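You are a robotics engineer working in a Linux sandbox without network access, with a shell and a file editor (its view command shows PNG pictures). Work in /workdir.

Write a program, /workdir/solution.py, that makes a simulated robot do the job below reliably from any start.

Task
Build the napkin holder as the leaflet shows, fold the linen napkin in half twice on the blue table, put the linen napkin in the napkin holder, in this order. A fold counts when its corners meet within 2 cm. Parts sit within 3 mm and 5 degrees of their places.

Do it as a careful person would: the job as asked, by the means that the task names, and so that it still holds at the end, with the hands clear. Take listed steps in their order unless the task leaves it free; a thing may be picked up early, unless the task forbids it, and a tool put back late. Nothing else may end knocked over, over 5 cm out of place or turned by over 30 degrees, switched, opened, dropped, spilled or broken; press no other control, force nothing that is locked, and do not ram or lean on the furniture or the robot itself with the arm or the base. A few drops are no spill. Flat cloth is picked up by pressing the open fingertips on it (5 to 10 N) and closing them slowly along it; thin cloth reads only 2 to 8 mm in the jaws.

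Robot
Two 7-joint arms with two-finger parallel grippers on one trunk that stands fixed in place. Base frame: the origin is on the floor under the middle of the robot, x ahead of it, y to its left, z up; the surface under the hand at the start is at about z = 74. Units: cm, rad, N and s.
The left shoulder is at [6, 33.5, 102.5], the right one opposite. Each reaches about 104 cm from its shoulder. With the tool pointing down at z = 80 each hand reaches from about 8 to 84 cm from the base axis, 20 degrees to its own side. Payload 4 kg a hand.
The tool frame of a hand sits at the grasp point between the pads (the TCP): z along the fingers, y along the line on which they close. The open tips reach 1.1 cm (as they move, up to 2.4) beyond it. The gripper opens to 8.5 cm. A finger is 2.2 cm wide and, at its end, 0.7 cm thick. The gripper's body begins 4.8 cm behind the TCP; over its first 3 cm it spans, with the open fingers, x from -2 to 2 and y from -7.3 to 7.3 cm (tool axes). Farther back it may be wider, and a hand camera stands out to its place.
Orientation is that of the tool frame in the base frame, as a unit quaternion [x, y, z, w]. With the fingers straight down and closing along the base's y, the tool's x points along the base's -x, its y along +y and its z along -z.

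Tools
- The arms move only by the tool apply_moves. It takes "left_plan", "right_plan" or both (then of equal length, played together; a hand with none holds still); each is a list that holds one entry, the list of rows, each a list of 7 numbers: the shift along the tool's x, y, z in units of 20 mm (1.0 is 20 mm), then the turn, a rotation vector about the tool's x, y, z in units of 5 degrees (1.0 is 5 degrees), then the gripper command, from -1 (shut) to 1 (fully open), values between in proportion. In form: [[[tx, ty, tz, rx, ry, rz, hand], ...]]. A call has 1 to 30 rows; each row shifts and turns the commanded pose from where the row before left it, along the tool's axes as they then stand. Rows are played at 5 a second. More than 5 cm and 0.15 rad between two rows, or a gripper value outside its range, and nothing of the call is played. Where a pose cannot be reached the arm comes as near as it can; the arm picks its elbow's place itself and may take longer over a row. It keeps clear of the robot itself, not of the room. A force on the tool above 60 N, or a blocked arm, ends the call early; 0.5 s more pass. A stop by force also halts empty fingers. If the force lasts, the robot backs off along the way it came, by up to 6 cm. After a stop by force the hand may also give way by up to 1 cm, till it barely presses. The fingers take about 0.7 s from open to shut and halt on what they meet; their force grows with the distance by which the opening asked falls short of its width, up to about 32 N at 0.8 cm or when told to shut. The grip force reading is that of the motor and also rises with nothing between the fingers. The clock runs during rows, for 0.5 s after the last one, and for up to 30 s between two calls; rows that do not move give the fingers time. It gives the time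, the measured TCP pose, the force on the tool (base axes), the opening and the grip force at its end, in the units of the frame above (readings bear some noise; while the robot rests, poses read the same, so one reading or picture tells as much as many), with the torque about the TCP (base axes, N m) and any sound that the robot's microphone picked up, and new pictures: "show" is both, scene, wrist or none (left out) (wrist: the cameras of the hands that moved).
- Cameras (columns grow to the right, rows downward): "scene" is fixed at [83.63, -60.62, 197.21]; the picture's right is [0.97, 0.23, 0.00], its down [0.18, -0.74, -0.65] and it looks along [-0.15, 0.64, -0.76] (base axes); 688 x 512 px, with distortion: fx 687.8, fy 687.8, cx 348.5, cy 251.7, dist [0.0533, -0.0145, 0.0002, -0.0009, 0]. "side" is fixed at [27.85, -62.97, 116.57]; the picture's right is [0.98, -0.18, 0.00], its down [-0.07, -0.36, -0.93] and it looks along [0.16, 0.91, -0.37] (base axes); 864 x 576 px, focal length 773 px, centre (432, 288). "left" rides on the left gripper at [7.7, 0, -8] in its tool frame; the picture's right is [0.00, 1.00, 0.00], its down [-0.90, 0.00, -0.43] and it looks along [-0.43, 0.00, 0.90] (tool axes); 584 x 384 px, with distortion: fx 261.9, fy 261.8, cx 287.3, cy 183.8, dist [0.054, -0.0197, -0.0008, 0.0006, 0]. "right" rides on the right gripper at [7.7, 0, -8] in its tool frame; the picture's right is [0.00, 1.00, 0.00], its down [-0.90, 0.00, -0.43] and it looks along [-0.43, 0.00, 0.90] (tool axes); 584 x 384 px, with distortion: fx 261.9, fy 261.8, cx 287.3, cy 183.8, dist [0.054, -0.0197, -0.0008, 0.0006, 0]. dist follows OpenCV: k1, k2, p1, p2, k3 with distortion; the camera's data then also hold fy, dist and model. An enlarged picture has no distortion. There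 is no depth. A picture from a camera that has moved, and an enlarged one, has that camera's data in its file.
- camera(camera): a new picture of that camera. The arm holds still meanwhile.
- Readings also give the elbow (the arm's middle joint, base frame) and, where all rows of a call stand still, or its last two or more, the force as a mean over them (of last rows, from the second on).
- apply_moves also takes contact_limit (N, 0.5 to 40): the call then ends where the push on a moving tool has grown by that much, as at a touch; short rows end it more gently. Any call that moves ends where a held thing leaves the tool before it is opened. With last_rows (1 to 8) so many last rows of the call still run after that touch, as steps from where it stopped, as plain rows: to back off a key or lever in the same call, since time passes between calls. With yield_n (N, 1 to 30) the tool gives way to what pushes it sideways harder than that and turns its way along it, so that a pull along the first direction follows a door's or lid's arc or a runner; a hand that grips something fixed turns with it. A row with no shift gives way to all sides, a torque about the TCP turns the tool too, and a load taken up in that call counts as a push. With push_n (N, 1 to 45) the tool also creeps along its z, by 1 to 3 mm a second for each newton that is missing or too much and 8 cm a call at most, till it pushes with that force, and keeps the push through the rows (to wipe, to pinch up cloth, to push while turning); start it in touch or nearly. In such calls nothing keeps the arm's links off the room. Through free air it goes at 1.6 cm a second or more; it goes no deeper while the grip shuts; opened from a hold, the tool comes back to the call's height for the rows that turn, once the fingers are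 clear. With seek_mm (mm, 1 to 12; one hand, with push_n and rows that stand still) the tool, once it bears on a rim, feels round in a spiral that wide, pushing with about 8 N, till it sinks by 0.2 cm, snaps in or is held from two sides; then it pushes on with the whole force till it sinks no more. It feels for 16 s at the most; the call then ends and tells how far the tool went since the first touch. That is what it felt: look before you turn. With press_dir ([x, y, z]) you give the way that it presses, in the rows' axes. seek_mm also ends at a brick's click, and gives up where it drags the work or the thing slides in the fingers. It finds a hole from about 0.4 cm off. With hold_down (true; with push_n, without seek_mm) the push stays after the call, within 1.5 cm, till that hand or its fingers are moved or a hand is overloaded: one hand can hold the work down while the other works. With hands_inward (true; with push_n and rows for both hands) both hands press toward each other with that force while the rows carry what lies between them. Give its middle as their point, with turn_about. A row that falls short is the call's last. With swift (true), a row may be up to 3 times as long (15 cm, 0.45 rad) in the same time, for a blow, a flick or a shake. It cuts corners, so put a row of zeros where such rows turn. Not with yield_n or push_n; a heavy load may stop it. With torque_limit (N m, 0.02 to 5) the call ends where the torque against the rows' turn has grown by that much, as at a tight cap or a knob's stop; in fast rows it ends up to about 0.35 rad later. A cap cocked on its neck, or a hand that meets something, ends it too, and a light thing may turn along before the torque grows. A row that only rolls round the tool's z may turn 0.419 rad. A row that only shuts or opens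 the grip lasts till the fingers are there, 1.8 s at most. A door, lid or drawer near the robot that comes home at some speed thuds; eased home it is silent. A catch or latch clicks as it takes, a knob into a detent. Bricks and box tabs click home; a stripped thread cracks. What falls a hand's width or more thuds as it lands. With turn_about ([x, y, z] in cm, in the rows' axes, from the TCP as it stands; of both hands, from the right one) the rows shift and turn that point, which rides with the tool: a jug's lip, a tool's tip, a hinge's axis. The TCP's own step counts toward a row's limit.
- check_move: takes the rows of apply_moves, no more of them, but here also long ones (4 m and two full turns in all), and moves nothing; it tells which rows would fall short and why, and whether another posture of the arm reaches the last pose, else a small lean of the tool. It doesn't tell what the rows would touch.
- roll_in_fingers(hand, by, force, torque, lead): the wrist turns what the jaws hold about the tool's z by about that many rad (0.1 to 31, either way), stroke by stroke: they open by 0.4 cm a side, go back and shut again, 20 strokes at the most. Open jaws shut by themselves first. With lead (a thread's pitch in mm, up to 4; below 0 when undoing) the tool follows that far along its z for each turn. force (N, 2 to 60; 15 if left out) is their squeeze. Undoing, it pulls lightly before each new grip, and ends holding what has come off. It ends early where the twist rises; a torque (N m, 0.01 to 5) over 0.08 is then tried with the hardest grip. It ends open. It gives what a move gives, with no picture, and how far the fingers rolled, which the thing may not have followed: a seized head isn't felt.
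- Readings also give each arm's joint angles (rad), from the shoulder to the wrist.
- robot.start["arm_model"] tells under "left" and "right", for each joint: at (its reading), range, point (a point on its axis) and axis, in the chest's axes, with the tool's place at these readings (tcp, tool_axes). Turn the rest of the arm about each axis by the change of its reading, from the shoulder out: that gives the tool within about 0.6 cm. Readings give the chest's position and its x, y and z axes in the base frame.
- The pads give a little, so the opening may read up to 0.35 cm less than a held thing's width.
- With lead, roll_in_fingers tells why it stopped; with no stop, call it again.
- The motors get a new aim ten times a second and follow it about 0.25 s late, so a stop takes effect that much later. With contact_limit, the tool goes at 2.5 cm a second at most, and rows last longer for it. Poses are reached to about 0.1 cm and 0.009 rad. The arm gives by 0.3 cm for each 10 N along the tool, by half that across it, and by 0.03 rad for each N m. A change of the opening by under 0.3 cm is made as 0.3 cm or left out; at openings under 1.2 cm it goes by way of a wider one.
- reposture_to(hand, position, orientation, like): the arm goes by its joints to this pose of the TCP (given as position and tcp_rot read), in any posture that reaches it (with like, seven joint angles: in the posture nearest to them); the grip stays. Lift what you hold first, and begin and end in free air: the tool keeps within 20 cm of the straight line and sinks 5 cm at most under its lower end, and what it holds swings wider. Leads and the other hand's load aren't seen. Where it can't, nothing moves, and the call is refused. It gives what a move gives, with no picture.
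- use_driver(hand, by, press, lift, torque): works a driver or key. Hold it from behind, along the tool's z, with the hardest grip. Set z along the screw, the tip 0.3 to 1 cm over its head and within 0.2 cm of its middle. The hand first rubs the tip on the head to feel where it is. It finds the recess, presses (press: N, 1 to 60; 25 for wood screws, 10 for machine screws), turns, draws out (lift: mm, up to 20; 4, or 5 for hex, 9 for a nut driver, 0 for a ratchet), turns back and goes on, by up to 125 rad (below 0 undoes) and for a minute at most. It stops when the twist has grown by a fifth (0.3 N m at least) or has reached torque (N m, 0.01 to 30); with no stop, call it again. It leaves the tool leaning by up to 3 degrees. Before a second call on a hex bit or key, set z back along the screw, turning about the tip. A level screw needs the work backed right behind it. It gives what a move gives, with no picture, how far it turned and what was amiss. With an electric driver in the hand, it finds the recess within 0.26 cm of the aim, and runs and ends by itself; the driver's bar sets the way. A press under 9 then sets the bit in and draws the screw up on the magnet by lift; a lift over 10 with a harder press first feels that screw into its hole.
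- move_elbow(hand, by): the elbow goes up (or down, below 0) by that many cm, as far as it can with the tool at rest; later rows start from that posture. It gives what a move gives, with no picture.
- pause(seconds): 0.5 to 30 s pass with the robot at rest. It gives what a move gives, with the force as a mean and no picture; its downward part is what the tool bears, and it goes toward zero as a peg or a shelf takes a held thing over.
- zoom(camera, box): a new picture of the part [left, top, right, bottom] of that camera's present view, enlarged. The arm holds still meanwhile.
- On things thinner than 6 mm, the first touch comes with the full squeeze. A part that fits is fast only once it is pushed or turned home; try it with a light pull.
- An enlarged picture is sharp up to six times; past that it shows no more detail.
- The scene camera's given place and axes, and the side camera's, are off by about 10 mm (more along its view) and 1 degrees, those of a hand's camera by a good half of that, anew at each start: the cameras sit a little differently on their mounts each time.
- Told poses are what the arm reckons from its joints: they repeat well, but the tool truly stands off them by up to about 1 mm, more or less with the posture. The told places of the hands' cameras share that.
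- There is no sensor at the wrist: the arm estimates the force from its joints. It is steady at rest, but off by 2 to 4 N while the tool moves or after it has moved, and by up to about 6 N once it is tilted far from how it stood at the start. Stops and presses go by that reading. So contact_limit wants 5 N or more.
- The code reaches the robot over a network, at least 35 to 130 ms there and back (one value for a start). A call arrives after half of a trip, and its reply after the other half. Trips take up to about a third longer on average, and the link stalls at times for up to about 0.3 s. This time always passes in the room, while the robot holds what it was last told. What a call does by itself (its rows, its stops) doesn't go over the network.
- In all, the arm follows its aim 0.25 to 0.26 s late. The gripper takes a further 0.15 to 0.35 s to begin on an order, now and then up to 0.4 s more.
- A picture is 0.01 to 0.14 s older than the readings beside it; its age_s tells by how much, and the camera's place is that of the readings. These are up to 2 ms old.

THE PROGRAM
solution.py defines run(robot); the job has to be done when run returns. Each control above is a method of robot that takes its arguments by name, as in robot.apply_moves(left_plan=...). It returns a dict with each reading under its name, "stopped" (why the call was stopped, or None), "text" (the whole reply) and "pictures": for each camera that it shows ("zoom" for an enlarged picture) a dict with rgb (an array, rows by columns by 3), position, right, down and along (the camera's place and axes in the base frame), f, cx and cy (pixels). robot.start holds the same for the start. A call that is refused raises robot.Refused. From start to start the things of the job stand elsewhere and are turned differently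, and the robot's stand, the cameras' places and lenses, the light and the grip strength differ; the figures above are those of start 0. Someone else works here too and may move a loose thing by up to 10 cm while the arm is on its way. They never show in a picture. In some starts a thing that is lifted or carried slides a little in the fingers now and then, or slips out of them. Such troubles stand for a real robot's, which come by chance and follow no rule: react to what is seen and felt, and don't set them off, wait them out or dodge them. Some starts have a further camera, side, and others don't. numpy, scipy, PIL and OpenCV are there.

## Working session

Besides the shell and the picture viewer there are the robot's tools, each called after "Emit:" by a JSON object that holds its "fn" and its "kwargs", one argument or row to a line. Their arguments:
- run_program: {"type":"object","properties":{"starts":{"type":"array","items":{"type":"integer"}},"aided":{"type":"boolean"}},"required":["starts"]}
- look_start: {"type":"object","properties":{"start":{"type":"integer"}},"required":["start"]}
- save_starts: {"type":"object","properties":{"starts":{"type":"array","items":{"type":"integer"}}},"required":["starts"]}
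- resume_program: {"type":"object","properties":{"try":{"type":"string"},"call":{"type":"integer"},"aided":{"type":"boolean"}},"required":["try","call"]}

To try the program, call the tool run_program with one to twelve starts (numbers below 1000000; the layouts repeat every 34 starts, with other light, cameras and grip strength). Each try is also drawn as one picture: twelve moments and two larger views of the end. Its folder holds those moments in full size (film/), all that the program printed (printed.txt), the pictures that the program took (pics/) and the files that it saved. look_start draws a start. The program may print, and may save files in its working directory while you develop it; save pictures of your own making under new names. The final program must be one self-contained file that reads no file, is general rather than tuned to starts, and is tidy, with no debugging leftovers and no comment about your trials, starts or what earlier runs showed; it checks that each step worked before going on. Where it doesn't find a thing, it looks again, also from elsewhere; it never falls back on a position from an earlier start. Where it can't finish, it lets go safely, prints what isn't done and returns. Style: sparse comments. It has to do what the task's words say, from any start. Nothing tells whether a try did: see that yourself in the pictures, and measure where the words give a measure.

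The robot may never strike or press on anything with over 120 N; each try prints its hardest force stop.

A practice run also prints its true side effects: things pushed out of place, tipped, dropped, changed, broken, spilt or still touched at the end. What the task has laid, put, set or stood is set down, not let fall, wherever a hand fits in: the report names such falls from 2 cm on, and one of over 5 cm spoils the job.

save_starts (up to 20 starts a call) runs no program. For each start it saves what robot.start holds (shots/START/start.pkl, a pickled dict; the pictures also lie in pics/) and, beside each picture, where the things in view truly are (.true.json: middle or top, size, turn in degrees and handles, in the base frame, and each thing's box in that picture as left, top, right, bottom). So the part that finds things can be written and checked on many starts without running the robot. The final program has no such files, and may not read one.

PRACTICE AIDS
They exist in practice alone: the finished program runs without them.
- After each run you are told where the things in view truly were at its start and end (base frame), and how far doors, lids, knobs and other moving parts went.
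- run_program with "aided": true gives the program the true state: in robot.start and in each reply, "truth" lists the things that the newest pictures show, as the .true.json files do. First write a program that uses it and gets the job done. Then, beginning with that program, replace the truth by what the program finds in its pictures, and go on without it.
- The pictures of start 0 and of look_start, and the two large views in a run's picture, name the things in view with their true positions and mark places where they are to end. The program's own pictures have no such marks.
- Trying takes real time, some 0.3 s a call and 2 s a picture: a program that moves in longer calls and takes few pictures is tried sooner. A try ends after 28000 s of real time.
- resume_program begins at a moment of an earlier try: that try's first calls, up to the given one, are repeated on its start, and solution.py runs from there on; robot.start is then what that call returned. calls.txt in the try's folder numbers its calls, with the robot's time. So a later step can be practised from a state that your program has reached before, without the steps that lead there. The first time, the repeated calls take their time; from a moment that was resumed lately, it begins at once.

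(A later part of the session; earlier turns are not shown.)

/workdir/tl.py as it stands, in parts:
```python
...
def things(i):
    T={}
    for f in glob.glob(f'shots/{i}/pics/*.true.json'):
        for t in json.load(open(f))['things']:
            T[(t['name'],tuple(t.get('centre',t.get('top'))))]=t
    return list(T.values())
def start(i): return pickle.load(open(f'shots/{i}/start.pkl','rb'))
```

View /workdir/v/a.jpg

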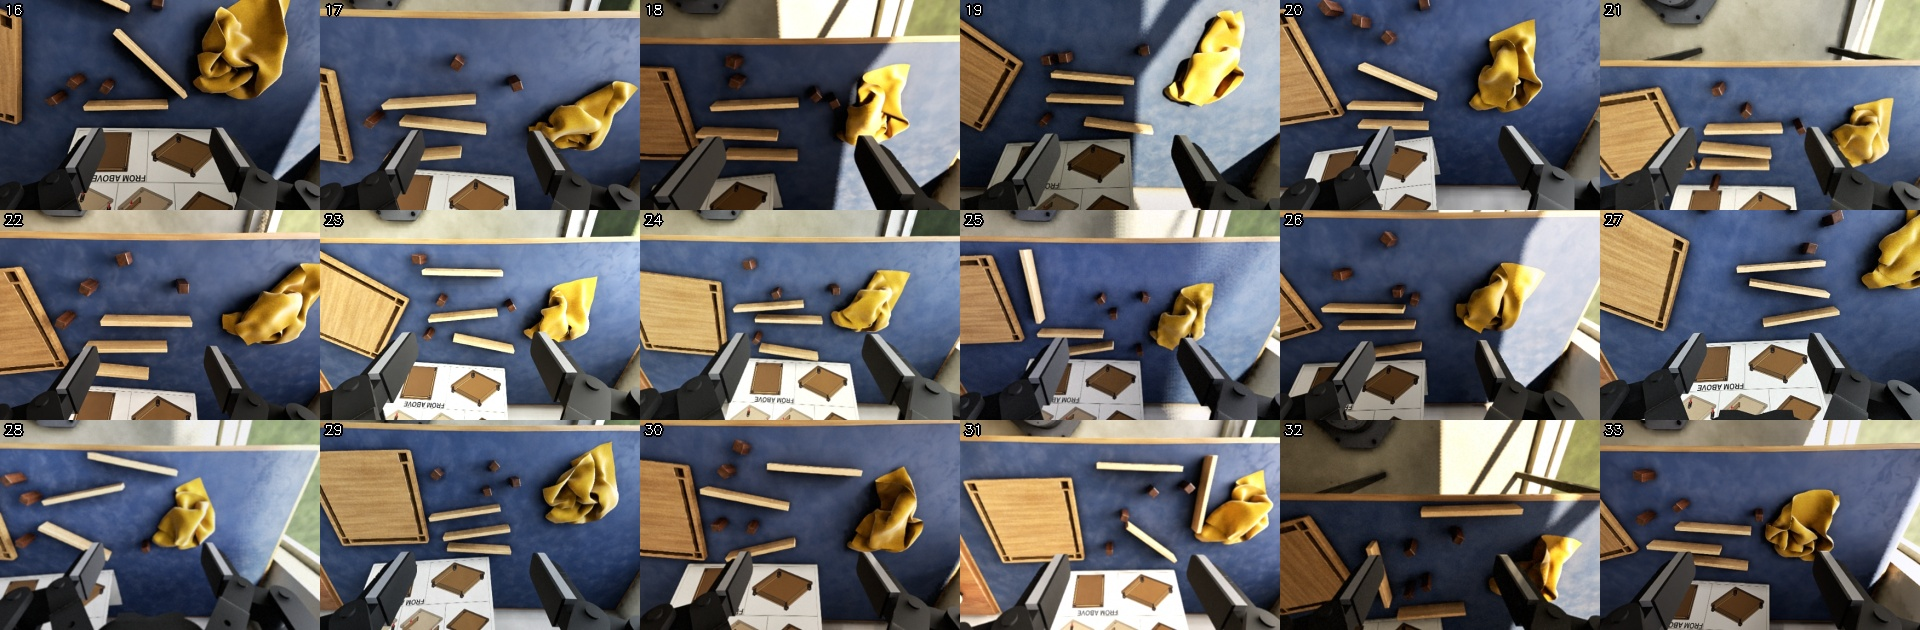

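```bash
cd /workdir && ls && cat src/base.py && cat src/vision.py
```

```text
exp.py
explib.py
last.py
mont.py
pics
runs
shots
solution.py
src
start0
t1.py
t2.py
tl.py
v
import math
import time

import cv2
import numpy as np
from scipy import ndimage, optimize
from scipy.spatial.transform import Rotation as Rot

UP = np.array([0.0, 0.0, 1.0])


def unit(v):
    v = np.asarray(v, float)
    return v / (np.linalg.norm(v) + 1e-12)


def dist(a, b):
    return float(np.linalg.norm(np.asarray(a, float) - np.asarray(b, float)))


def wrap(a, period=2 * math.pi):
    return (a + period / 2) % period - period / 2


def heading(a):
    return np.array([math.cos(a), math.sin(a)])


def angle_of(v):
    return math.atan2(v[1], v[0])


def perp(v):
    return np.array([-v[1], v[0]])


def at(xy, z):
    return np.array([xy[0], xy[1], z], float)


def turn(axis, a):
    return Rot.from_rotvec(unit(axis) * a).as_matrix()


def rotvec(R):
    return Rot.from_matrix(R).as_rotvec()


def down(yaw, tilt=(0.0, 0.0)):
    """Fingers down with the camera looking along yaw; tilt (rad, level vector) swings the tips that way."""
    return Rot.from_rotvec([tilt[1], -tilt[0], 0]).as_matrix() @ turn(UP, yaw) @ np.diag([-1.0, 1.0, -1.0])


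def split(R):
    """The yaw and tilt of tool axes."""
    tilt = unit(R[:2, 2]) * math.acos(np.clip(-R[2, 2], -1, 1))
    return angle_of(-(down(0, tilt) @ np.diag([-1.0, 1.0, -1.0])).T @ R[:, 0]), tilt


def tip_reach(width):
    """How far the fingertips stand beyond the TCP at this opening."""
    return math.sqrt(5.715 ** 2 - (width / 2 - 0.49) ** 2) - 3.25


class Arm:
    def __init__(self, rig, name):
        self.rig, self.name = rig, name
        self.width = 8.5
        self.shoulder = np.array([6.0, 33.5 if name == "left" else -33.5, 102.5])
        self.roll_sign = -1 if name == "left" else 1

    def read(self, key):
        return self.rig.last[f"{self.name}_{key}"]

    p = property(lambda self: np.array(self.read("position"), float))
    R = property(lambda self: Rot.from_quat(self.read("tcp_rot")).as_matrix())
    q = property(lambda self: np.array(self.read("joint angles"), float))
    force = property(lambda self: np.array(self.read("ft_force"), float))
    opening = property(lambda self: float(self.read("gripper_width")))

    def rows(self, poses):
        p, R, out = self.p, self.R, []
        for pn, Rn, w in poses:
            out.append([*map(float, R.T @ (pn - p) / 2), *map(float, rotvec(R.T @ Rn) / math.radians(5)),
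                        float(np.clip(w / 4.25 - 1, -1, 1))])
            p, R = pn, Rn
        return out

    def bearing(self, p):
        return angle_of(np.asarray(p)[:2] - self.shoulder[:2])

    def wrist_room(self, p, R):
        """How far the wrist's roll stays from its stop, which lies where the camera faces the shoulder."""
        return abs(wrap(split(R)[0] - self.bearing(p)))

    def unwound(self, p, R):
        return self.bearing(p) + (split(R)[0] - self.bearing(p)) % (2 * math.pi) - 2 * math.pi

    def line(self, goals, step=4.0, spin=0.13):
        """Poses along straight legs through the goals (position, axes), rolling the way the wrist can."""
        p, R, out = self.p, self.R, []
        yaw, tilt = split(R)
        mid = self.bearing(p) - math.pi + self.q[6] * self.roll_sign
        yaw = mid + wrap(yaw - mid)
        for pn, Rn in goals:
            pn, Rn = (p if pn is None else np.asarray(pn, float)), (R if Rn is None else Rn)
            change, bend = self.unwound(pn, Rn) - yaw, split(Rn)[1] - tilt
            if abs(wrap(change)) < 0.05 and dist(p, pn) < 12:
                change = wrap(change)
            n = max(1, math.ceil(dist(p, pn) / step), math.ceil((abs(change) + np.linalg.norm(bend)) / spin))
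            out += [(p + (pn - p) * t, down(yaw + change * t, tilt + bend * t), self.width) for t in np.arange(1, n + 1) / n]
            p, R, yaw, tilt = pn, Rn, yaw + change, tilt + bend
        return out

    def go(self, p=None, R=None, width=None, step=4.0, spin=0.13, **kw):
        if width is not None:
            self.width = width
        return self.rig.play({self: self.line([(p, R)], step, spin)}, **kw)

    def via(self, goals, step=4.0, spin=0.13, **kw):
        return self.rig.play({self: self.line(goals, step, spin)}, **kw)

    def grip(self, width, rows=1, **kw):
        widths = np.linspace(self.width, width, rows + 1)[1:]
        return self.rig.play({self: [(self.p, self.R, w) for w in widths]}, **kw)


class Rig:
    def __init__(self, robot):
        self.robot = robot
        self.last = dict(robot.start)
        self.left, self.right = Arm(self, "left"), Arm(self, "right")

    def call(self, name, **kw):
        reply = getattr(self.robot, name)(**kw)
        self.last.update(reply)
        return reply

    def play(self, paths, **kw):
        """Plays pose lists for one or both arms; gives the reason for a stop, if any."""
        n = max(map(len, paths.values()))
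        paths = {a: ps + [ps[-1]] * (n - len(ps)) for a, ps in paths.items()}
        size = math.ceil(n / math.ceil(n / 30))
        for k in range(0, n, size):
            plans = {f"{a.name}_plan": [a.rows(ps[k:k + size])] for a, ps in paths.items()}
            reply = self.call("apply_moves", **plans, **kw)
            for a, ps in paths.items():
                a.width = ps[k:k + size][-1][2]
            if reply["stopped"]:
                return reply["stopped"]
        return None


TABLE = 74.0
BASE_HALF, BASE_TOP, SOCKET, RIM = 13.9, TABLE + 1.8, 12.2, 0.1
SLAT, POST = np.array([21.2, 1.2, 3.6]), np.array([2.0, 2.0, 4.8])


class View:
    """One picture with its camera; fix is the camera's mounting error (shift, turn) in its own axes."""

    def __init__(self, pic, fix=None, opening=None):
        self.rgb = np.asarray(pic["rgb"])
        self.told = np.array(pic["position"], float), Rot.from_matrix(np.array([pic[k] for k in ("right", "down", "along")], float).T).as_matrix()
        self.K = np.array([[pic["f"], 0, pic["cx"] - 0.5], [0, pic.get("fy", pic["f"]), pic["cy"] - 0.5], [0, 0, 1]])
        self.lens = np.array(pic.get("dist", np.zeros(5)), float)
        self.mount(np.zeros(6) if fix is None else fix)
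        img = cv2.GaussianBlur(self.rgb.astype(np.float32), (0, 0), 0.7)
        r, g, b = cv2.split(img)
        self.light = r + g + b
        self.warm = (r - b) / (r + b + 12)
        self.free = np.ones(r.shape, np.float32)
        if opening is not None:
            self.hide_hand(opening)

    def mount(self, fix):
        self.pos = self.told[0] + self.told[1] @ fix[:3]
        self.axes = self.told[1] @ Rot.from_rotvec(fix[3:]).as_matrix()

    def pixels(self, X):
        z = np.maximum(X[..., 2], 1e-3)
        x, y = np.clip(X[..., 0] / z, -1.5, 1.5), np.clip(X[..., 1] / z, -1.5, 1.5)
        k1, k2, p1, p2, k3 = self.lens
        s = x * x + y * y
        radial = 1 + s * (k1 + s * (k2 + s * k3))
        u = x * radial + 2 * p1 * x * y + p2 * (s + 2 * x * x)
        v = y * radial + p1 * (s + 2 * y * y) + 2 * p2 * x * y
        return np.stack([u * self.K[0, 0] + self.K[0, 2], v * self.K[1, 1] + self.K[1, 2]], -1)

    def project(self, P):
        return self.pixels((np.asarray(P, float) - self.pos) @ self.axes)

    def rays(self, uv):
        n = cv2.undistortPoints(np.asarray(uv, float).reshape(-1, 1, 2), self.K, self.lens).reshape(-1, 2)
        return np.c_[n, np.ones(len(n))] @ self.axes.T

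    def ground(self, uv, z):
        d = self.rays(uv)
        return self.pos + d * ((z - self.pos[2]) / np.minimum(d[:, 2], -1e-3))[:, None]

    def hide_hand(self, opening):
        """Masks the fingers and their links, which the hand's own camera always sees."""
        to_camera = np.array([[0, 1, 0], [-0.903, 0, -0.43], [-0.43, 0, 0.903]])
        y, tip = opening / 2, tip_reach(opening)
        for side in (1, -1):
            for box in ([(1.3, y - 0.25, tip + 0.3), (1.3, y + 1.0, tip + 0.3), (1.4, y - 0.3, tip - 4), (1.4, y + 1.5, tip - 4)],
                        [(1.7, y - 0.1, tip - 3.4), (1.7, y + 2.0, tip - 3.2), (2.2, y + 3.6, tip - 4.6), (2.2, 8.0, -7.0), (2.2, 0.3, -7.5)]):
                pts = np.array([(s * a, side * b, c) for a, b, c in box for s in (1, -1)])
                uv = self.pixels((pts - [7.7, 0, -8]) @ to_camera.T)
                cv2.fillConvexPoly(self.free, cv2.convexHull(uv.astype(np.int32)), 0)
        self.free = cv2.erode(self.free, np.ones((13, 13), np.uint8))

    def sample(self, image, uv, outside=0.0):
        uv = np.asarray(uv, np.float32)
        grid = uv if uv.ndim == 3 else uv.reshape(-1, 1, 2)
        out = cv2.remap(image, grid[..., 0], grid[..., 1], cv2.INTER_LINEAR, borderValue=outside)
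        return out.reshape(uv.shape[:-1] + image.shape[2:])


class Grid:
    """A level map of the table: rows run along x, columns along y."""

    def __init__(self, lo, hi, cell):
        self.lo, self.cell = np.array(lo, float), cell
        self.xy = np.stack(np.meshgrid(np.arange(lo[0], hi[0], cell), np.arange(lo[1], hi[1], cell), indexing="ij"), -1)

    def seen(self, view, image, z):
        """The image laid on the plane z, and where the view covers it."""
        uv = view.project(np.dstack([self.xy, np.full(self.xy.shape[:2], z)]))
        return view.sample(image, uv), view.sample(view.free, uv) > 0.99

    def index(self, xy):
        return (np.asarray(xy, float)[..., :2] - self.lo) / self.cell

    def value(self, image, xy, outside=0.0):
        ij = np.moveaxis(self.index(xy), -1, 0)
        return ndimage.map_coordinates(image.astype(np.float32), ij.reshape(2, -1), order=1, cval=outside).reshape(ij.shape[1:])

    def fill(self, polygon, grow=0.0):
        mask = np.zeros(self.xy.shape[:2], np.uint8)
        cv2.fillPoly(mask, [np.round(self.index(polygon)[:, ::-1] * 16).astype(np.int32)], 1, shift=4)
        return self.grown(mask > 0, grow) if grow else mask > 0

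    def depth(self, mask):
        return cv2.distanceTransform(mask.astype(np.uint8), cv2.DIST_L2, 5) * self.cell

    def grown(self, mask, by):
        return self.depth(~mask) <= by if by > 0 else self.depth(mask) > -by


def placed(points, pose):
    """Points of a thing's own frame, for the level pose (x, y, yaw)."""
    return np.asarray(points, float) @ turn(UP, pose[2]).T + [pose[0], pose[1], 0]


def rectangle(pose, length, width):
    return placed([(a * length / 2, b * width / 2, 0) for a, b in ((1, 1), (-1, 1), (-1, -1), (1, -1))], pose)[:, :2]


def find_edges(view, image, uv, normals, span, least):
    """Seeks along each normal the strongest rise of the image; gives its place and whether it is one."""
    s = np.arange(-span - 1, span + 1.01, 0.5)
    line = uv[:, None] + s[None, :, None] * normals[:, None]
    profile = view.sample(image, line)
    rise = profile[:, 4:] - profile[:, :-4]
    k = np.clip(np.argmax(rise * (1 - 0.3 * (s[2:-2] / span) ** 2), 1), 1, rise.shape[1] - 2)
    a, b, c = (rise[np.arange(len(k)), k + d] for d in (-1, 0, 1))
    offset = s[2:-2][k] + 0.25 * np.clip((a - c) / np.minimum(a - 2 * b + c, -1e-6), -2, 2)
    found = uv + offset[:, None] * normals
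    return found, (b > least) & (view.sample(view.free, line[:, [0, -1]]).min(1) > 0.99)


def base_sockets():
    """Rectangles (x, y, length, width) of the four holes and three grooves; the open side is +x."""
    holes = [(a * SOCKET, b * SOCKET, 2.02, 2.02) for a in (1, -1) for b in (1, -1)]
    return holes + [(0, SOCKET, 21.23, 1.25), (0, -SOCKET, 21.23, 1.25), (-SOCKET, 0, 1.25, 21.23)]


def socket_edges(sockets):
    points, normals = [], []
    for x, y, lx, ly in sockets:
        for n, across, along in (((1, 0), lx, ly), ((-1, 0), lx, ly), ((0, 1), ly, lx), ((0, -1), ly, lx)):
            for t in np.linspace(-along / 2 + 0.35, along / 2 - 0.35, 3 + int(along / 1.5)):
                points.append(at(np.array([x, y]) + np.array(n) * across / 2 + perp(n) * t, BASE_TOP - RIM))
                normals.append(at(n, 0))
    return np.array(points), np.array(normals)


def image_normals(view, P, N):
    uv = view.project(P)
    t = view.project(P + 0.05 * np.cross(UP, N)) - uv
    n = np.stack([-t[:, 1], t[:, 0]], 1) / (np.linalg.norm(t, axis=1, keepdims=True) + 1e-9)
    return uv, n * np.sign(np.sum(n * (view.project(P + 0.05 * N) - uv), 1))[:, None]
```

```bash
cd /workdir && cat src/dbg.py explib.py exp.py t1.py mont.py last.py tl.py
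```

```text
def truth(rig, name):
    return [t for t in rig.last.get('truth', []) if t['name'] == name]
def nap(rig):
    t = truth(rig, 'linen napkin')
    return t[0] if t else None
def st(rig, tag, arms='L'):
    o = f"[{rig.last['t']:.1f}s {time.time()-T0:.0f}r] {tag}"
    for a in (rig.left, rig.right):
        if a.name[0].upper() in arms:
            o += f" {a.name[0].upper()} p={a.p} F={a.force} w={a.opening} gf={a.read('grip_force')}"
    n = nap(rig)
    if n and NAP: o += f" nap={n['own_corners']} open={n['lies_open']} top={n['top_z']}"
    if rig.last.get('stopped'): o += f" STOP {rig.last['stopped'][:70]}"
    print(o)
NAP = False
T0 = time.time()
np.set_printoptions(precision=2, suppress=True, linewidth=200)
NAP = True
def lean_for(arm, p, margin=70.5, least=0.0):
    d = unit(np.asarray(p)[:2] - arm.shoulder[:2])
    for a in np.arange(least, 1.5, 0.02):
        if dist(p - 31.0 * at(d * math.sin(a), -math.cos(a)), arm.shoulder) <= margin: break
    return d * a
def pinch(arm, xy, yaw, tilt=(0,0), width=3.2, force=7, rows=3):
    R = down(yaw, tilt); z = R[:,2]
    low = 1.1*math.sin(np.linalg.norm(tilt))
    p = at(xy, 74+low) - z*tip_reach(width)
    arm.via([(at(arm.p,max(arm.p[2],88)),None),(p+UP*10,R)]); arm.go(p+UP*2.5,R,width=width)
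    arm.go(p-UP*0.6,R,step=0.4,contact_limit=6)
    arm.grip(0,rows=rows,push_n=force,press_dir=list(map(float,R.T@-UP))); st(arm.rig,'pinch',arm.name[0].upper())
def both(rig, goals, step=3.0, **kw):
    L,Rt=rig.left,rig.right
    pl=[];pr=[]
    cur=[(L.p,L.R),(Rt.p,Rt.R)]
    a=L.line([g[0] for g in goals[:1]],step); b=Rt.line([g[1] for g in goals[:1]],step)
    for k in range(len(goals)):
        na=len(L.line([g[0] for g in goals[:k+1]],step))-len(L.line([g[0] for g in goals[:k]],step)) 
        nb=len(Rt.line([g[1] for g in goals[:k+1]],step))-len(Rt.line([g[1] for g in goals[:k]],step))
        n=max(na,nb)
        for arm,j,out in ((L,0,pl),(Rt,1,pr)):
            full=arm.line([g[j] for g in goals[:k+1]],0.2,0.005); prev=len(arm.line([g[j] for g in goals[:k]],0.2,0.005))
            seg=full[prev:]
            out+=[seg[max(0,round(len(seg)*(i+1)/n)-1)] for i in range(n)]
    return rig.play({L:pl,Rt:pr},**kw)
def tipgoal(arm, tip, yaw, least=0.0):
    tip=np.array(tip,float); t=lean_for(arm,tip+UP*2,least=least); R=down(yaw,t)
    return tip-R[:,2]*2.4, R
def look(rig, arm):
    r=rig.call('camera',camera=arm.name); return View(r['pictures'][arm.name],None,arm.opening)
def cloth_contour(v):
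    G=Grid((25,20),(85,105),0.15)
    im=v.rgb.astype(np.float32); y=(im[...,1]-im[...,2])/(im[...,1]+im[...,2]+10)
    m,ok=G.seen(v,y,74.3); m=(m>0.42)&ok
    cs,_=cv2.findContours(m.astype(np.uint8),cv2.RETR_EXTERNAL,cv2.CHAIN_APPROX_NONE)
    c=max(cs,key=cv2.contourArea)[:,0,::-1]*G.cell+G.lo
    return c
def corners(rig): return np.array(nap(rig)['own_corners'])
def snap(rig,tag):
    rig.call('zoom',camera='scene',box=[150,20,490,320]); st(rig,tag,'')
def top(rig,tag):
    rig.left.via([(rig.left.p+UP*5,None),([41,52,105],down(-0.15))]); rig.left.grip(8.5,show='wrist'); st(rig,tag,'')
def nice(L,p,yaws): return min(yaws,key=lambda y:abs(wrap(y-L.bearing(p)+1.9)))
def run(robot):
    rig = Rig(robot); L = rig.left; Rt = rig.right; Rt.width=L.width=0
    yaw=split(Rt.R)[0]
    W=31.0
    G=lambda x,z,w:(tipgoal(L,[x,35+w,z],-2.3),tipgoal(Rt,[x,35,z],yaw,0.4))
    both(rig,[G(60,112,W)]); rig.call('pause',seconds=1); snap(rig,'wide')
    both(rig,[G(70,110,W),G(66,104,W),G(52,89,W),G(38,75,W)],step=2); st(rig,'flat','')
    L.grip(3); Rt.grip(3); L.go(L.p+UP*6); Rt.go(Rt.p-Rt.R[:,2]*8+UP*2); Rt.go([35,0,100],down(-1)); top(rig,'flat2')
    c=corners(rig); goal=c[1][:2]+c[3][:2]-c[0][:2]
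    n=unit(goal-c[2][:2]); n2=unit(c[0][:2]-c[2][:2])
    pinch(L,c[2][:2]+n2*1.5,nice(L,c[2],[angle_of(n2),angle_of(-n2)]))
    L.via([(at((c[2][:2]+goal)/2,83),None),(at(goal+n2*2,77.5),None)],step=2); L.grip(3); top(rig,'pulled')
exec(open('src/base.py').read()+open('src/vision.py').read())
import pickle
np.set_printoptions(precision=3,suppress=True,linewidth=200)
P=pickle.load(open('runs/005_start0/views.pkl','rb'))
V=[View(p[0],None,p[3] if 'dist' in p[0] else None) for p in P]
from mont import mont
ims=[]
for v in V[:6:5]+V[1:2]:
    im=v.rgb[...,::-1].copy(); im[v.free<0.5]=im[v.free<0.5]//2+np.array([0,100,0],np.uint8); ims.append(im)
def model(d):
    S,h,gl,gw=d
    so=[(a*S,b*S,h,h) for a in(1,-1) for b in(1,-1)]+[(0,S,gl,gw),(0,-S,gl,gw),(-S,0,gw,gl)]
    return socket_edges(so)
x=np.r_[56.6,6.3,np.radians(-96),np.zeros(6),11.9,2.15,21.4,1.35,0,0]
def pts(x):
    p,n=model(x[9:13]); p=p+[0,0,x[13]]
    return placed(p,x[:3]),n@turn(UP,x[2]).T
for span in (9,6,4,3,2,2):
    obs=[]
    Pw,N=pts(x)
    for v in V:
        v.mount(x[3:9]); uv,n=image_normals(v,Pw,N)
        z=v.K[0,0]/262
        f,ok=find_edges(v,np.sqrt(v.light),uv,n,span*z,1.5/z**0.5); obs.append((f,n,ok,z))
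    def res(x,split=False):
        Pw,_=pts(x);o=[]
        for v,(f,n,ok,z) in zip(V,obs):
            v.mount(x[3:9]); o.append(np.sum((v.project(Pw[ok])-f[ok])*n[ok],1)/z)
        return o if split else np.concatenate(o+[[x[13]*1000,x[14]]]+([(x[9:13]-[11.9,2.15,21.4,1.35])*100] if span>4 else []))
    x=optimize.least_squares(res,x,loss='cauchy',f_scale=max(span/4,0.5)).x
    print(span,x,[ (len(r),round(float(np.median(abs(r))),2)) for r in res(x,True)])
Pw,N=pts(x)
for k in (0,2,4,6,9,12):
    v=V[k];v.mount(x[3:9]); im=v.rgb[...,::-1].copy()
    for u in v.project(Pw): cv2.circle(im,tuple(np.round(u*16).astype(int)),12,(0,255,0),-1,shift=4)
    ims.append(im)
mont(ims,3,'v/a.jpg')
import sys,cv2,numpy as np
def mont(files,cols,out,w=None,labels=None):
    ims=[]
    for i,f in enumerate(files):
        im=cv2.imread(f) if isinstance(f,str) else f.copy()
        if im is None: im=np.zeros((100,100,3),np.uint8)
        if w: im=cv2.resize(im,(w,int(im.shape[0]*w/im.shape[1])),interpolation=cv2.INTER_AREA if w<im.shape[1] else cv2.INTER_CUBIC)
        l=labels[i] if labels else (f[-28:] if isinstance(f,str) else str(i))
        cv2.putText(im,l,(4,14),cv2.FONT_HERSHEY_SIMPLEX,0.45,(0,0,0),3);cv2.putText(im,l,(4,14),cv2.FONT_HERSHEY_SIMPLEX,0.45,(255,255,255),1)
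        ims.append(im)
    H=max(i.shape[0] for i in ims);W=max(i.shape[1] for i in ims)
    rows=(len(ims)+cols-1)//cols
    M=np.zeros((rows*H,cols*W,3),np.uint8)
    for k,im in enumerate(ims):
        M[k//cols*H:k//cols*H+im.shape[0],k%cols*W:k%cols*W+im.shape[1]]=im
    cv2.imwrite(out,M)
if __name__=='__main__':
    mont(sys.argv[4:],int(sys.argv[2]),sys.argv[1],int(sys.argv[3]) or None)
import sys,glob,os,cv2
from mont import mont
# last.py run-prefix n cols width [filter]
d=sorted(glob.glob('runs/%s*'%sys.argv[1]))[-1]
f=sorted(glob.glob(d+'/pics/*%s*.png'%(sys.argv[5] if len(sys.argv)>5 else '')),key=lambda s:int(os.path.basename(s).split('_')[0]))[-int(sys.argv[2]):]
mont(f,int(sys.argv[3]),'v/a.jpg',int(sys.argv[4]),[os.path.basename(x) for x in f])
import json,glob,pickle,numpy as np
def things(i):
    T={}
    for f in glob.glob(f'shots/{i}/pics/*.true.json'):
        for t in json.load(open(f))['things']:
            T[(t['name'],tuple(t.get('centre',t.get('top'))))]=t
    return list(T.values())
def start(i): return pickle.load(open(f'shots/{i}/start.pkl','rb'))
```

```bash
cd /workdir && python3 - <<'E'
from tl import *
for t in things(0): print(t)
s=start(0); print(s.keys()); print(s['text'][:1500])
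E
ls runs runs/006_start0 shots/0/pics; cat runs/006_start0/printed.txt | head -60
```

```text
{'name': 'napkin holder', 'centre': [56.6, 6.3, 74.9], 'size': [27.8, 27.8, 1.8], 'yaw': -6.0, 'tilt': 0, 'foot_top_z': [74.0, 75.8], 'box': [-22, 111, 160, 267]}
{'name': 'corner post', 'centre': [38.2, 51.1, 76.4], 'size': [2.0, 2.0, 4.8], 'yaw': 84.0, 'tilt': 0, 'foot_top_z': [74.0, 78.8], 'box': [322, 85, 343, 105]}
{'name': 'corner post', 'centre': [47.1, 35.6, 76.4], 'size': [2.0, 2.0, 4.8], 'yaw': -125.0, 'tilt': 0, 'foot_top_z': [74.0, 78.8], 'box': [220, 140, 242, 165]}
{'name': 'corner post', 'centre': [53.5, 60.1, 76.4], 'size': [2.0, 2.0, 4.8], 'yaw': 125.0, 'tilt': 0, 'foot_top_z': [74.0, 78.8], 'box': [366, 176, 390, 201]}
{'name': 'corner post', 'centre': [42.2, 47.5, 76.4], 'size': [2.0, 2.0, 4.8], 'yaw': -111.0, 'tilt': 0, 'foot_top_z': [74.0, 78.8], 'box': [297, 110, 316, 134]}
{'name': 'side slat', 'centre': [56.8, 28.4, 75.8], 'size': [21.2, 1.2, 3.6], 'yaw': -163.0, 'tilt': 0, 'foot_top_z': [74.0, 77.6], 'box': [160, 143, 226, 254]}
{'name': 'side slat', 'centre': [47.7, 41.4, 75.8], 'size': [21.2, 1.2, 3.6], 'yaw': 179.0, 'tilt': 0, 'foot_top_z': [74.0, 77.6], 'box': [262, 85, 273, 215]}
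{'name': 'side slat', 'centre': [65.4, 47.4, 75.8], 'size': [21.2, 1.2, 3.6], 'yaw': -89.0, 'tilt': 0, 'foot_top_z': [74.0, 77.6], 'box': [245, 233, 359, 250]}
{'name': 'linen napkin', 'centre': [57.0, 71.2, 76.2], 'corners': [[62.3, 62.0, 75.5], [64.2, 76.6, 75.4], [42.3, 77.5, 74.2], [44.7, 68.9, 74.6]], 'top_z': 79.9, 'own_corners': [[57.9, 68.5, 74.6], [64.5, 63.5, 74.9], [65.4, 71.6, 77.6], [42.3, 77.5, 74.2]], 'lies_open': 0.24, 'box': [378, 119, 496, 250]}
{'name': 'blue table', 'top': [68.5, 49.0, 74.0], 'size': [68.0, 118.0], 'yaw': 180.0}
{'name': 'napkin holder', 'top': [56.6, 6.3, 75.8], 'size': [22.4, 22.4], 'yaw': -6.0}
dict_keys(['stopped', 'text', 't', 'left_position', 'left_tcp_rot', 'left_ft_force', 'left_wrist_torque', 'left_gripper_width', 'left_grip_force', 'left_joint angles', 'left_elbow', 'right_position', 'right_tcp_rot', 'right_ft_force', 'right_wrist_torque', 'right_gripper_width', 'right_grip_force', 'right_joint angles', 'right_elbow', 'chest position', 'chest axes', 'pictures', 'arm_model'])
t: 0.0
left_position: [41.42, 44.78, 109.11]
left_tcp_rot: [0.001, 1.0, 0.0, 0.0]
left_ft_force: [0.0, 0.0, 0.0]
left_wrist_torque: [0.0, 0.0, 0.0]
left_gripper_width: 8.53
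left_grip_force: 0.0
left_joint angles: [-0.019, 0.143, 0.365, 1.564, -0.052, 1.442, -2.754]
left_elbow: [12.21, 33.71, 144.09]
right_position: [37.62, 0.33, 107.56]
right_tcp_rot: [0.001, 1.0, -0.001, -0.001]
right_ft_force: [0.0, 0.0, 0.0]
right_wrist_torque: [0.0, 0.0, 0.0]
right_gripper_width: 8.53
right_grip_force: 0.1
right_joint angles: [0.864, 0.358, 0.084, 1.321, -0.03, 1.466, 2.358]
right_elbow: [16.0, -22.1, 141.91]
chest position: [-0.01, 0.0, 102.49]
chest axes: [[1.0, -0.0004, 0.0], [0.0004, 1.0, 0.0], [0.0, 0.0, 1.0]]
runs:
003_start0
004_start0
005_start0
006_start0
007_start0
008_start0
009_start0
010_start0
011_start0
012_start0

runs/006_start0:
calls.txt
film
film.png
pics
printed.txt
solution.py

shots/0/pics:
000_left.json
000_left.png
000_left.true.json
000_right.json
000_right.png
000_right.true.json
000_scene.json
000_scene.png
000_scene.true.json
000_side.json
000_side.png
000_side.true.json
[13.5s 9r] grip L p=[56.81 28.43 78.44] F=[ 1.1 -0.7  2.8] w=1.2 gf=31.5
[19.6s 16r] hover [68.71  4.91  0.  ] z0=78.46 rot err [-1.64 -4.16 -2.15] L p=[68.64  4.98 80.56] F=[ 1.9 -0.4  0.1] w=1.2 gf=31.6
[21.1s 17r]   down 1.47 L p=[68.75  4.86 79.93] F=[ 0.  -1.1 -0.3] w=1.2 gf=31.9
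[21.9s 18r]   down 1.45 L p=[68.75  4.95 79.91] F=[ 0.8  0.6 -0.1] w=1.2 gf=31.8
[22.9s 19r]   down 1.03 L p=[68.74  4.92 79.49] F=[1.6 0.4 1.5] w=1.2 gf=31.6
[23.8s 20r]   down 0.92 L p=[68.71  4.92 79.38] F=[ 3.6 -1.1  2.1] w=1.2 gf=31.7
[24.8s 21r]   down 0.88 L p=[68.72  4.92 79.34] F=[ 4.3 -1.2  4. ] w=1.2 gf=31.6
[25.9s 22r]   down 0.88 L p=[68.76  4.91 79.34] F=[ 2.7 -0.8  8.5] w=1.2 gf=32.3
[32.8s 28r]   press top=78.50 L p=[68.83  4.82 80.94] F=[-4.3  1.2 18.3] w=0.0 gf=25.0
[([68.7, 5.0, 76.7], -96.0, 0), ([47.7, 41.4, 75.8], 179.0, 0), ([65.4, 47.4, 75.8], -89.0, 0)] [56.6, 6.3, 74.9]
[41.4s 36r] grip L p=[47.75 41.45 78.44] F=[ 2.1 -0.2  0.5] w=1.2 gf=31.7
[48.1s 44r] hover [44.45  7.55  0.  ] z0=78.46 rot err [ 2.67 -2.98  2.17] L p=[44.51  7.53 80.64] F=[ 3.  -0.2  1.1] w=1.2 gf=32.2
[49.6s 46r]   down 1.56 L p=[44.46  7.6  80.02] F=[ 4.2 -1.2  3.5] w=1.2 gf=31.7
[50.6s 47r]   down 1.24 L p=[44.46  7.56 79.7 ] F=[ 5.  -1.4  2.4] w=1.2 gf=31.7
[51.4s 48r]   down 1.06 L p=[44.47  7.58 79.52] F=[ 4.  -2.4  0.8] w=1.2 gf=31.9
[52.3s 49r]   down 0.99 L p=[44.46  7.51 79.45] F=[ 5.1 -0.5  1.8] w=1.2 gf=31.6
[53.5s 50r]   down 0.89 L p=[44.47  7.51 79.35] F=[ 5.  -0.3  5.8] w=1.2 gf=32.1
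[54.5s 51r]   down 0.89 L p=[44.45  7.51 79.35] F=[ 2.6 -0.5 12.2] w=1.2 gf=31.8
[61.2s 58r]   press top=78.47 L p=[44.52  7.53 80.91] F=[0.6 0.4 1.1] w=0.0 gf=22.8 STOP stopped in row 11 (left hand): the force on the tool changed by as muc
[([68.7, 5.0, 76.7], -96.0, 0), ([44.5, 7.5, 76.7], 84.0, 0), ([65.4, 47.4, 75.8], -89.0, 0)] [56.6, 6.3, 74.9]
[69.6s 64r] grip L p=[65.42 47.34 78.42] F=[ 2.  -0.5  2.8] w=1.2 gf=32.0
[76.5s 72r] hover [57.9  18.36  0.  ] z0=78.46 rot err [-4.1  -1.78 -0.2 ] L p=[57.9  18.39 80.74] F=[ 3.1  0.5 -0.2] w=1.2 gf=31.3
[77.9s 73r]   down 1.51 L p=[57.96 18.31 79.97] F=[0.  0.2 2.9] w=1.2 gf=31.8
[79.0s 74r]   down 1.42 L p=[57.94 18.35 79.88] F=[-1.3 -1.3  4.7] w=1.2 gf=31.6
[80.0s 75r]   down 0.93 L p=[57.88 18.37 79.39] F=[0.5 0.  1.1] w=1.2 gf=32.2
[80.8s 76r]   down 0.93 L p=[57.85 18.33 79.39] F=[-0.2 -1.   1.6] w=1.2 gf=31.4
[81.8s 77r]   down 0.83 L p=[57.95 18.35 79.29] F=[ 0.  -0.1  4.1] w=1.2 gf=31.4
[82.9s 79r]   down 0.82 L p=[57.94 18.35 79.28] F=[-0.4 -1.3  7.6] w=1.2 gf=31.7
[89.8s 85r]   press top=78.47 L p=[57.88 18.41 80.91] F=[0.2 0.4 3. ] w=0.0 gf=22.2 STOP stopped in row 12 (left hand): the force on the tool changed by as muc
[([68.7, 5.0, 76.7], -96.0, 0), ([44.5, 7.5, 76.7], 84.0, 0), ([58.0, 18.4, 76.7], 174.0, 0)] [56.6, 6.3, 74.9]
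[98.9s 92r] grip L p=[38.2  51.07 79.77] F=[ 0.  -0.5  3.3] w=1.99 gf=31.7
[108.8s 103r] hover [67.39 -7.22  0.  ] z0=79.74 rot err [-10.27  -6.53  -0.66] L p=[67.19 -6.9  82.51] F=[ 1.9 -2.3  1.4] w=1.99 gf=31.5
[111.4s 105r]   down 1.68 L p=[67.28 -7.11 81.42] F=[4.3 0.8 5.2] w=1.99 gf=31.6
[112.7s 107r]   down 1.65 L p=[67.3  -7.11 81.39] F=[4.7 0.3 8. ] w=1.99 gf=31.4
[114.1s 108r]   down 1.64 L p=[67.3  -7.12 81.38] F=[ 4.5  0.9 11.5] w=1.99 gf=32.1
[116.0s 110r]   down 1.62 L p=[67.29 -7.16 81.36] F=[ 3.6  1.5 17.5] w=1.99 gf=32.8
[122.2s 115r]   press top=78.45 L p=[67.23 -7.14 80.89] F=[ 1.2 -1.   1.6] w=0.0 gf=25.5
[([67.5, -13.2, 75.1], -90.0, 107), ([47.1, 35.6, 76.4], -125.0, 0), ([53.5, 60.1, 76.4], 125.0, 0), ([42.2, 47.5, 76.4], -111.0, 0)] [56.6, 6.3, 74.9]
[131.6s 121r] grip L p=[47.09 35.62 79.74] F=[1.9 0.6 1.9] w=1.99 gf=31.9
[137.9s 128r] hover [43.13 -4.58  0.  ] z0=79.74 rot err [-1.34  1.49 -4.97] L p=[43.11 -4.67 81.9 ] F=[ 1.9 -1.4  1.7] w=1.99 gf=31.9
[139.4s 129r]   down 1.63 L p=[43.09 -4.59 81.37] F=[ 2.8 -2.   4.1] w=1.99 gf=31.8
[140.4s 130r]   down 1.20 L p=[43.1  -4.6  80.94] F=[ 2.7 -2.5  2.7] w=1.99 gf=31.7
[141.2s 131r]   down 1.18 L p=[43.13 -4.63 80.92] F=[ 1.4 -4.1  3.2] w=1.99 gf=31.7
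[142.3s 132r]   down 0.90 L p=[43.15 -4.59 80.64] F=[ 1.7 -5.3  2.6] w=1.99 gf=32.0
[143.1s 132r]   down 0.79 L p=[43.12 -4.64 80.53] F=[ 1.9 -6.   2. ] w=1.99 gf=31.7
[144.1s 133r]   down 0.63 L p=[43.15 -4.62 80.37] F=[ 1.3 -4.1  5.3] w=1.99 gf=32.0
[151.4s 138r]   press top=79.38 L p=[43.2  -4.64 81.82] F=[ 0.8 -0.2  3.7] w=0.0 gf=21.5 STOP stopped in row 13 (left hand): the force on the tool changed by as muc
[([67.5, -13.2, 75.1], -90.0, 107), ([43.2, -4.5, 77.0], -96.0, 0), ([53.5, 60.1, 76.4], 125.0, 0), ([42.2, 47.5, 76.4], -111.0, 0)] [56.6, 6.3, 74.9]
[160.7s 144r] grip L p=[53.49 60.03 79.74] F=[0.2 0.  0.3] w=1.99 gf=31.6
[167.5s 150r] hover [70.03 17.04  0.  ] z0=79.74 rot err [ 3.28  8.32 -0.66] L p=[69.98 17.07 81.9 ] F=[2.1 1.  0.9] w=1.99 gf=31.7
[169.0s 152r]   down 1.63 L p=[70.03 17.01 81.37] F=[2.5 1.2 4. ] w=1.99 gf=31.9
[170.0s 152r]   down 1.14 L p=[70.06 17.07 80.88] F=[2.2 0.3 1.8] w=1.99 gf=31.7
[170.8s 153r]   down 1.15 L p=[70.04 17.09 80.89] F=[1.8 1.1 1.5] w=1.99 gf=32.5
[171.8s 154r]   down 1.09 L p=[70.05 17.1  80.83] F=[1.9 1.9 3.3] w=1.99 gf=32.1
[172.9s 155r]   down 0.98 L p=[70.11 17.05 80.72] F=[0.7 2.9 7.3] w=1.99 gf=31.6
[174.1s 156r]   down 0.63 L p=[70.07 17.07 80.37] F=[3.6 0.6 5.8] w=1.99 gf=31.7
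[181.1s 161r]   press top=79.37 L p=[69.96 16.98 81.81] F=[-4.2  2.  14.9] w=0.0 gf=25.5
[([67.5, -13.2, 75.1], -90.0, 107), ([43.2, -4.5, 77.0], -96.0, 0), ([70.1, 17.1, 77.0], 84.0, 0), ([42.2, 47.5, 76.4], -111.0, 0)] [56.6, 6.3, 74.9]
[189.2s 166r] grip L p=[42.24 47.51 79.71] F=[2.3 0.8 2.1] w=1.99 gf=31.4
[195.0s 172r] hover [45.77 19.68  0.  ] z0=79.74 rot err [-1.34  1.49 -0.66] L p=[45.68 19.65 81.99] F=[ 4.1 -1.6  1.8] w=1.99 gf=31.4
```

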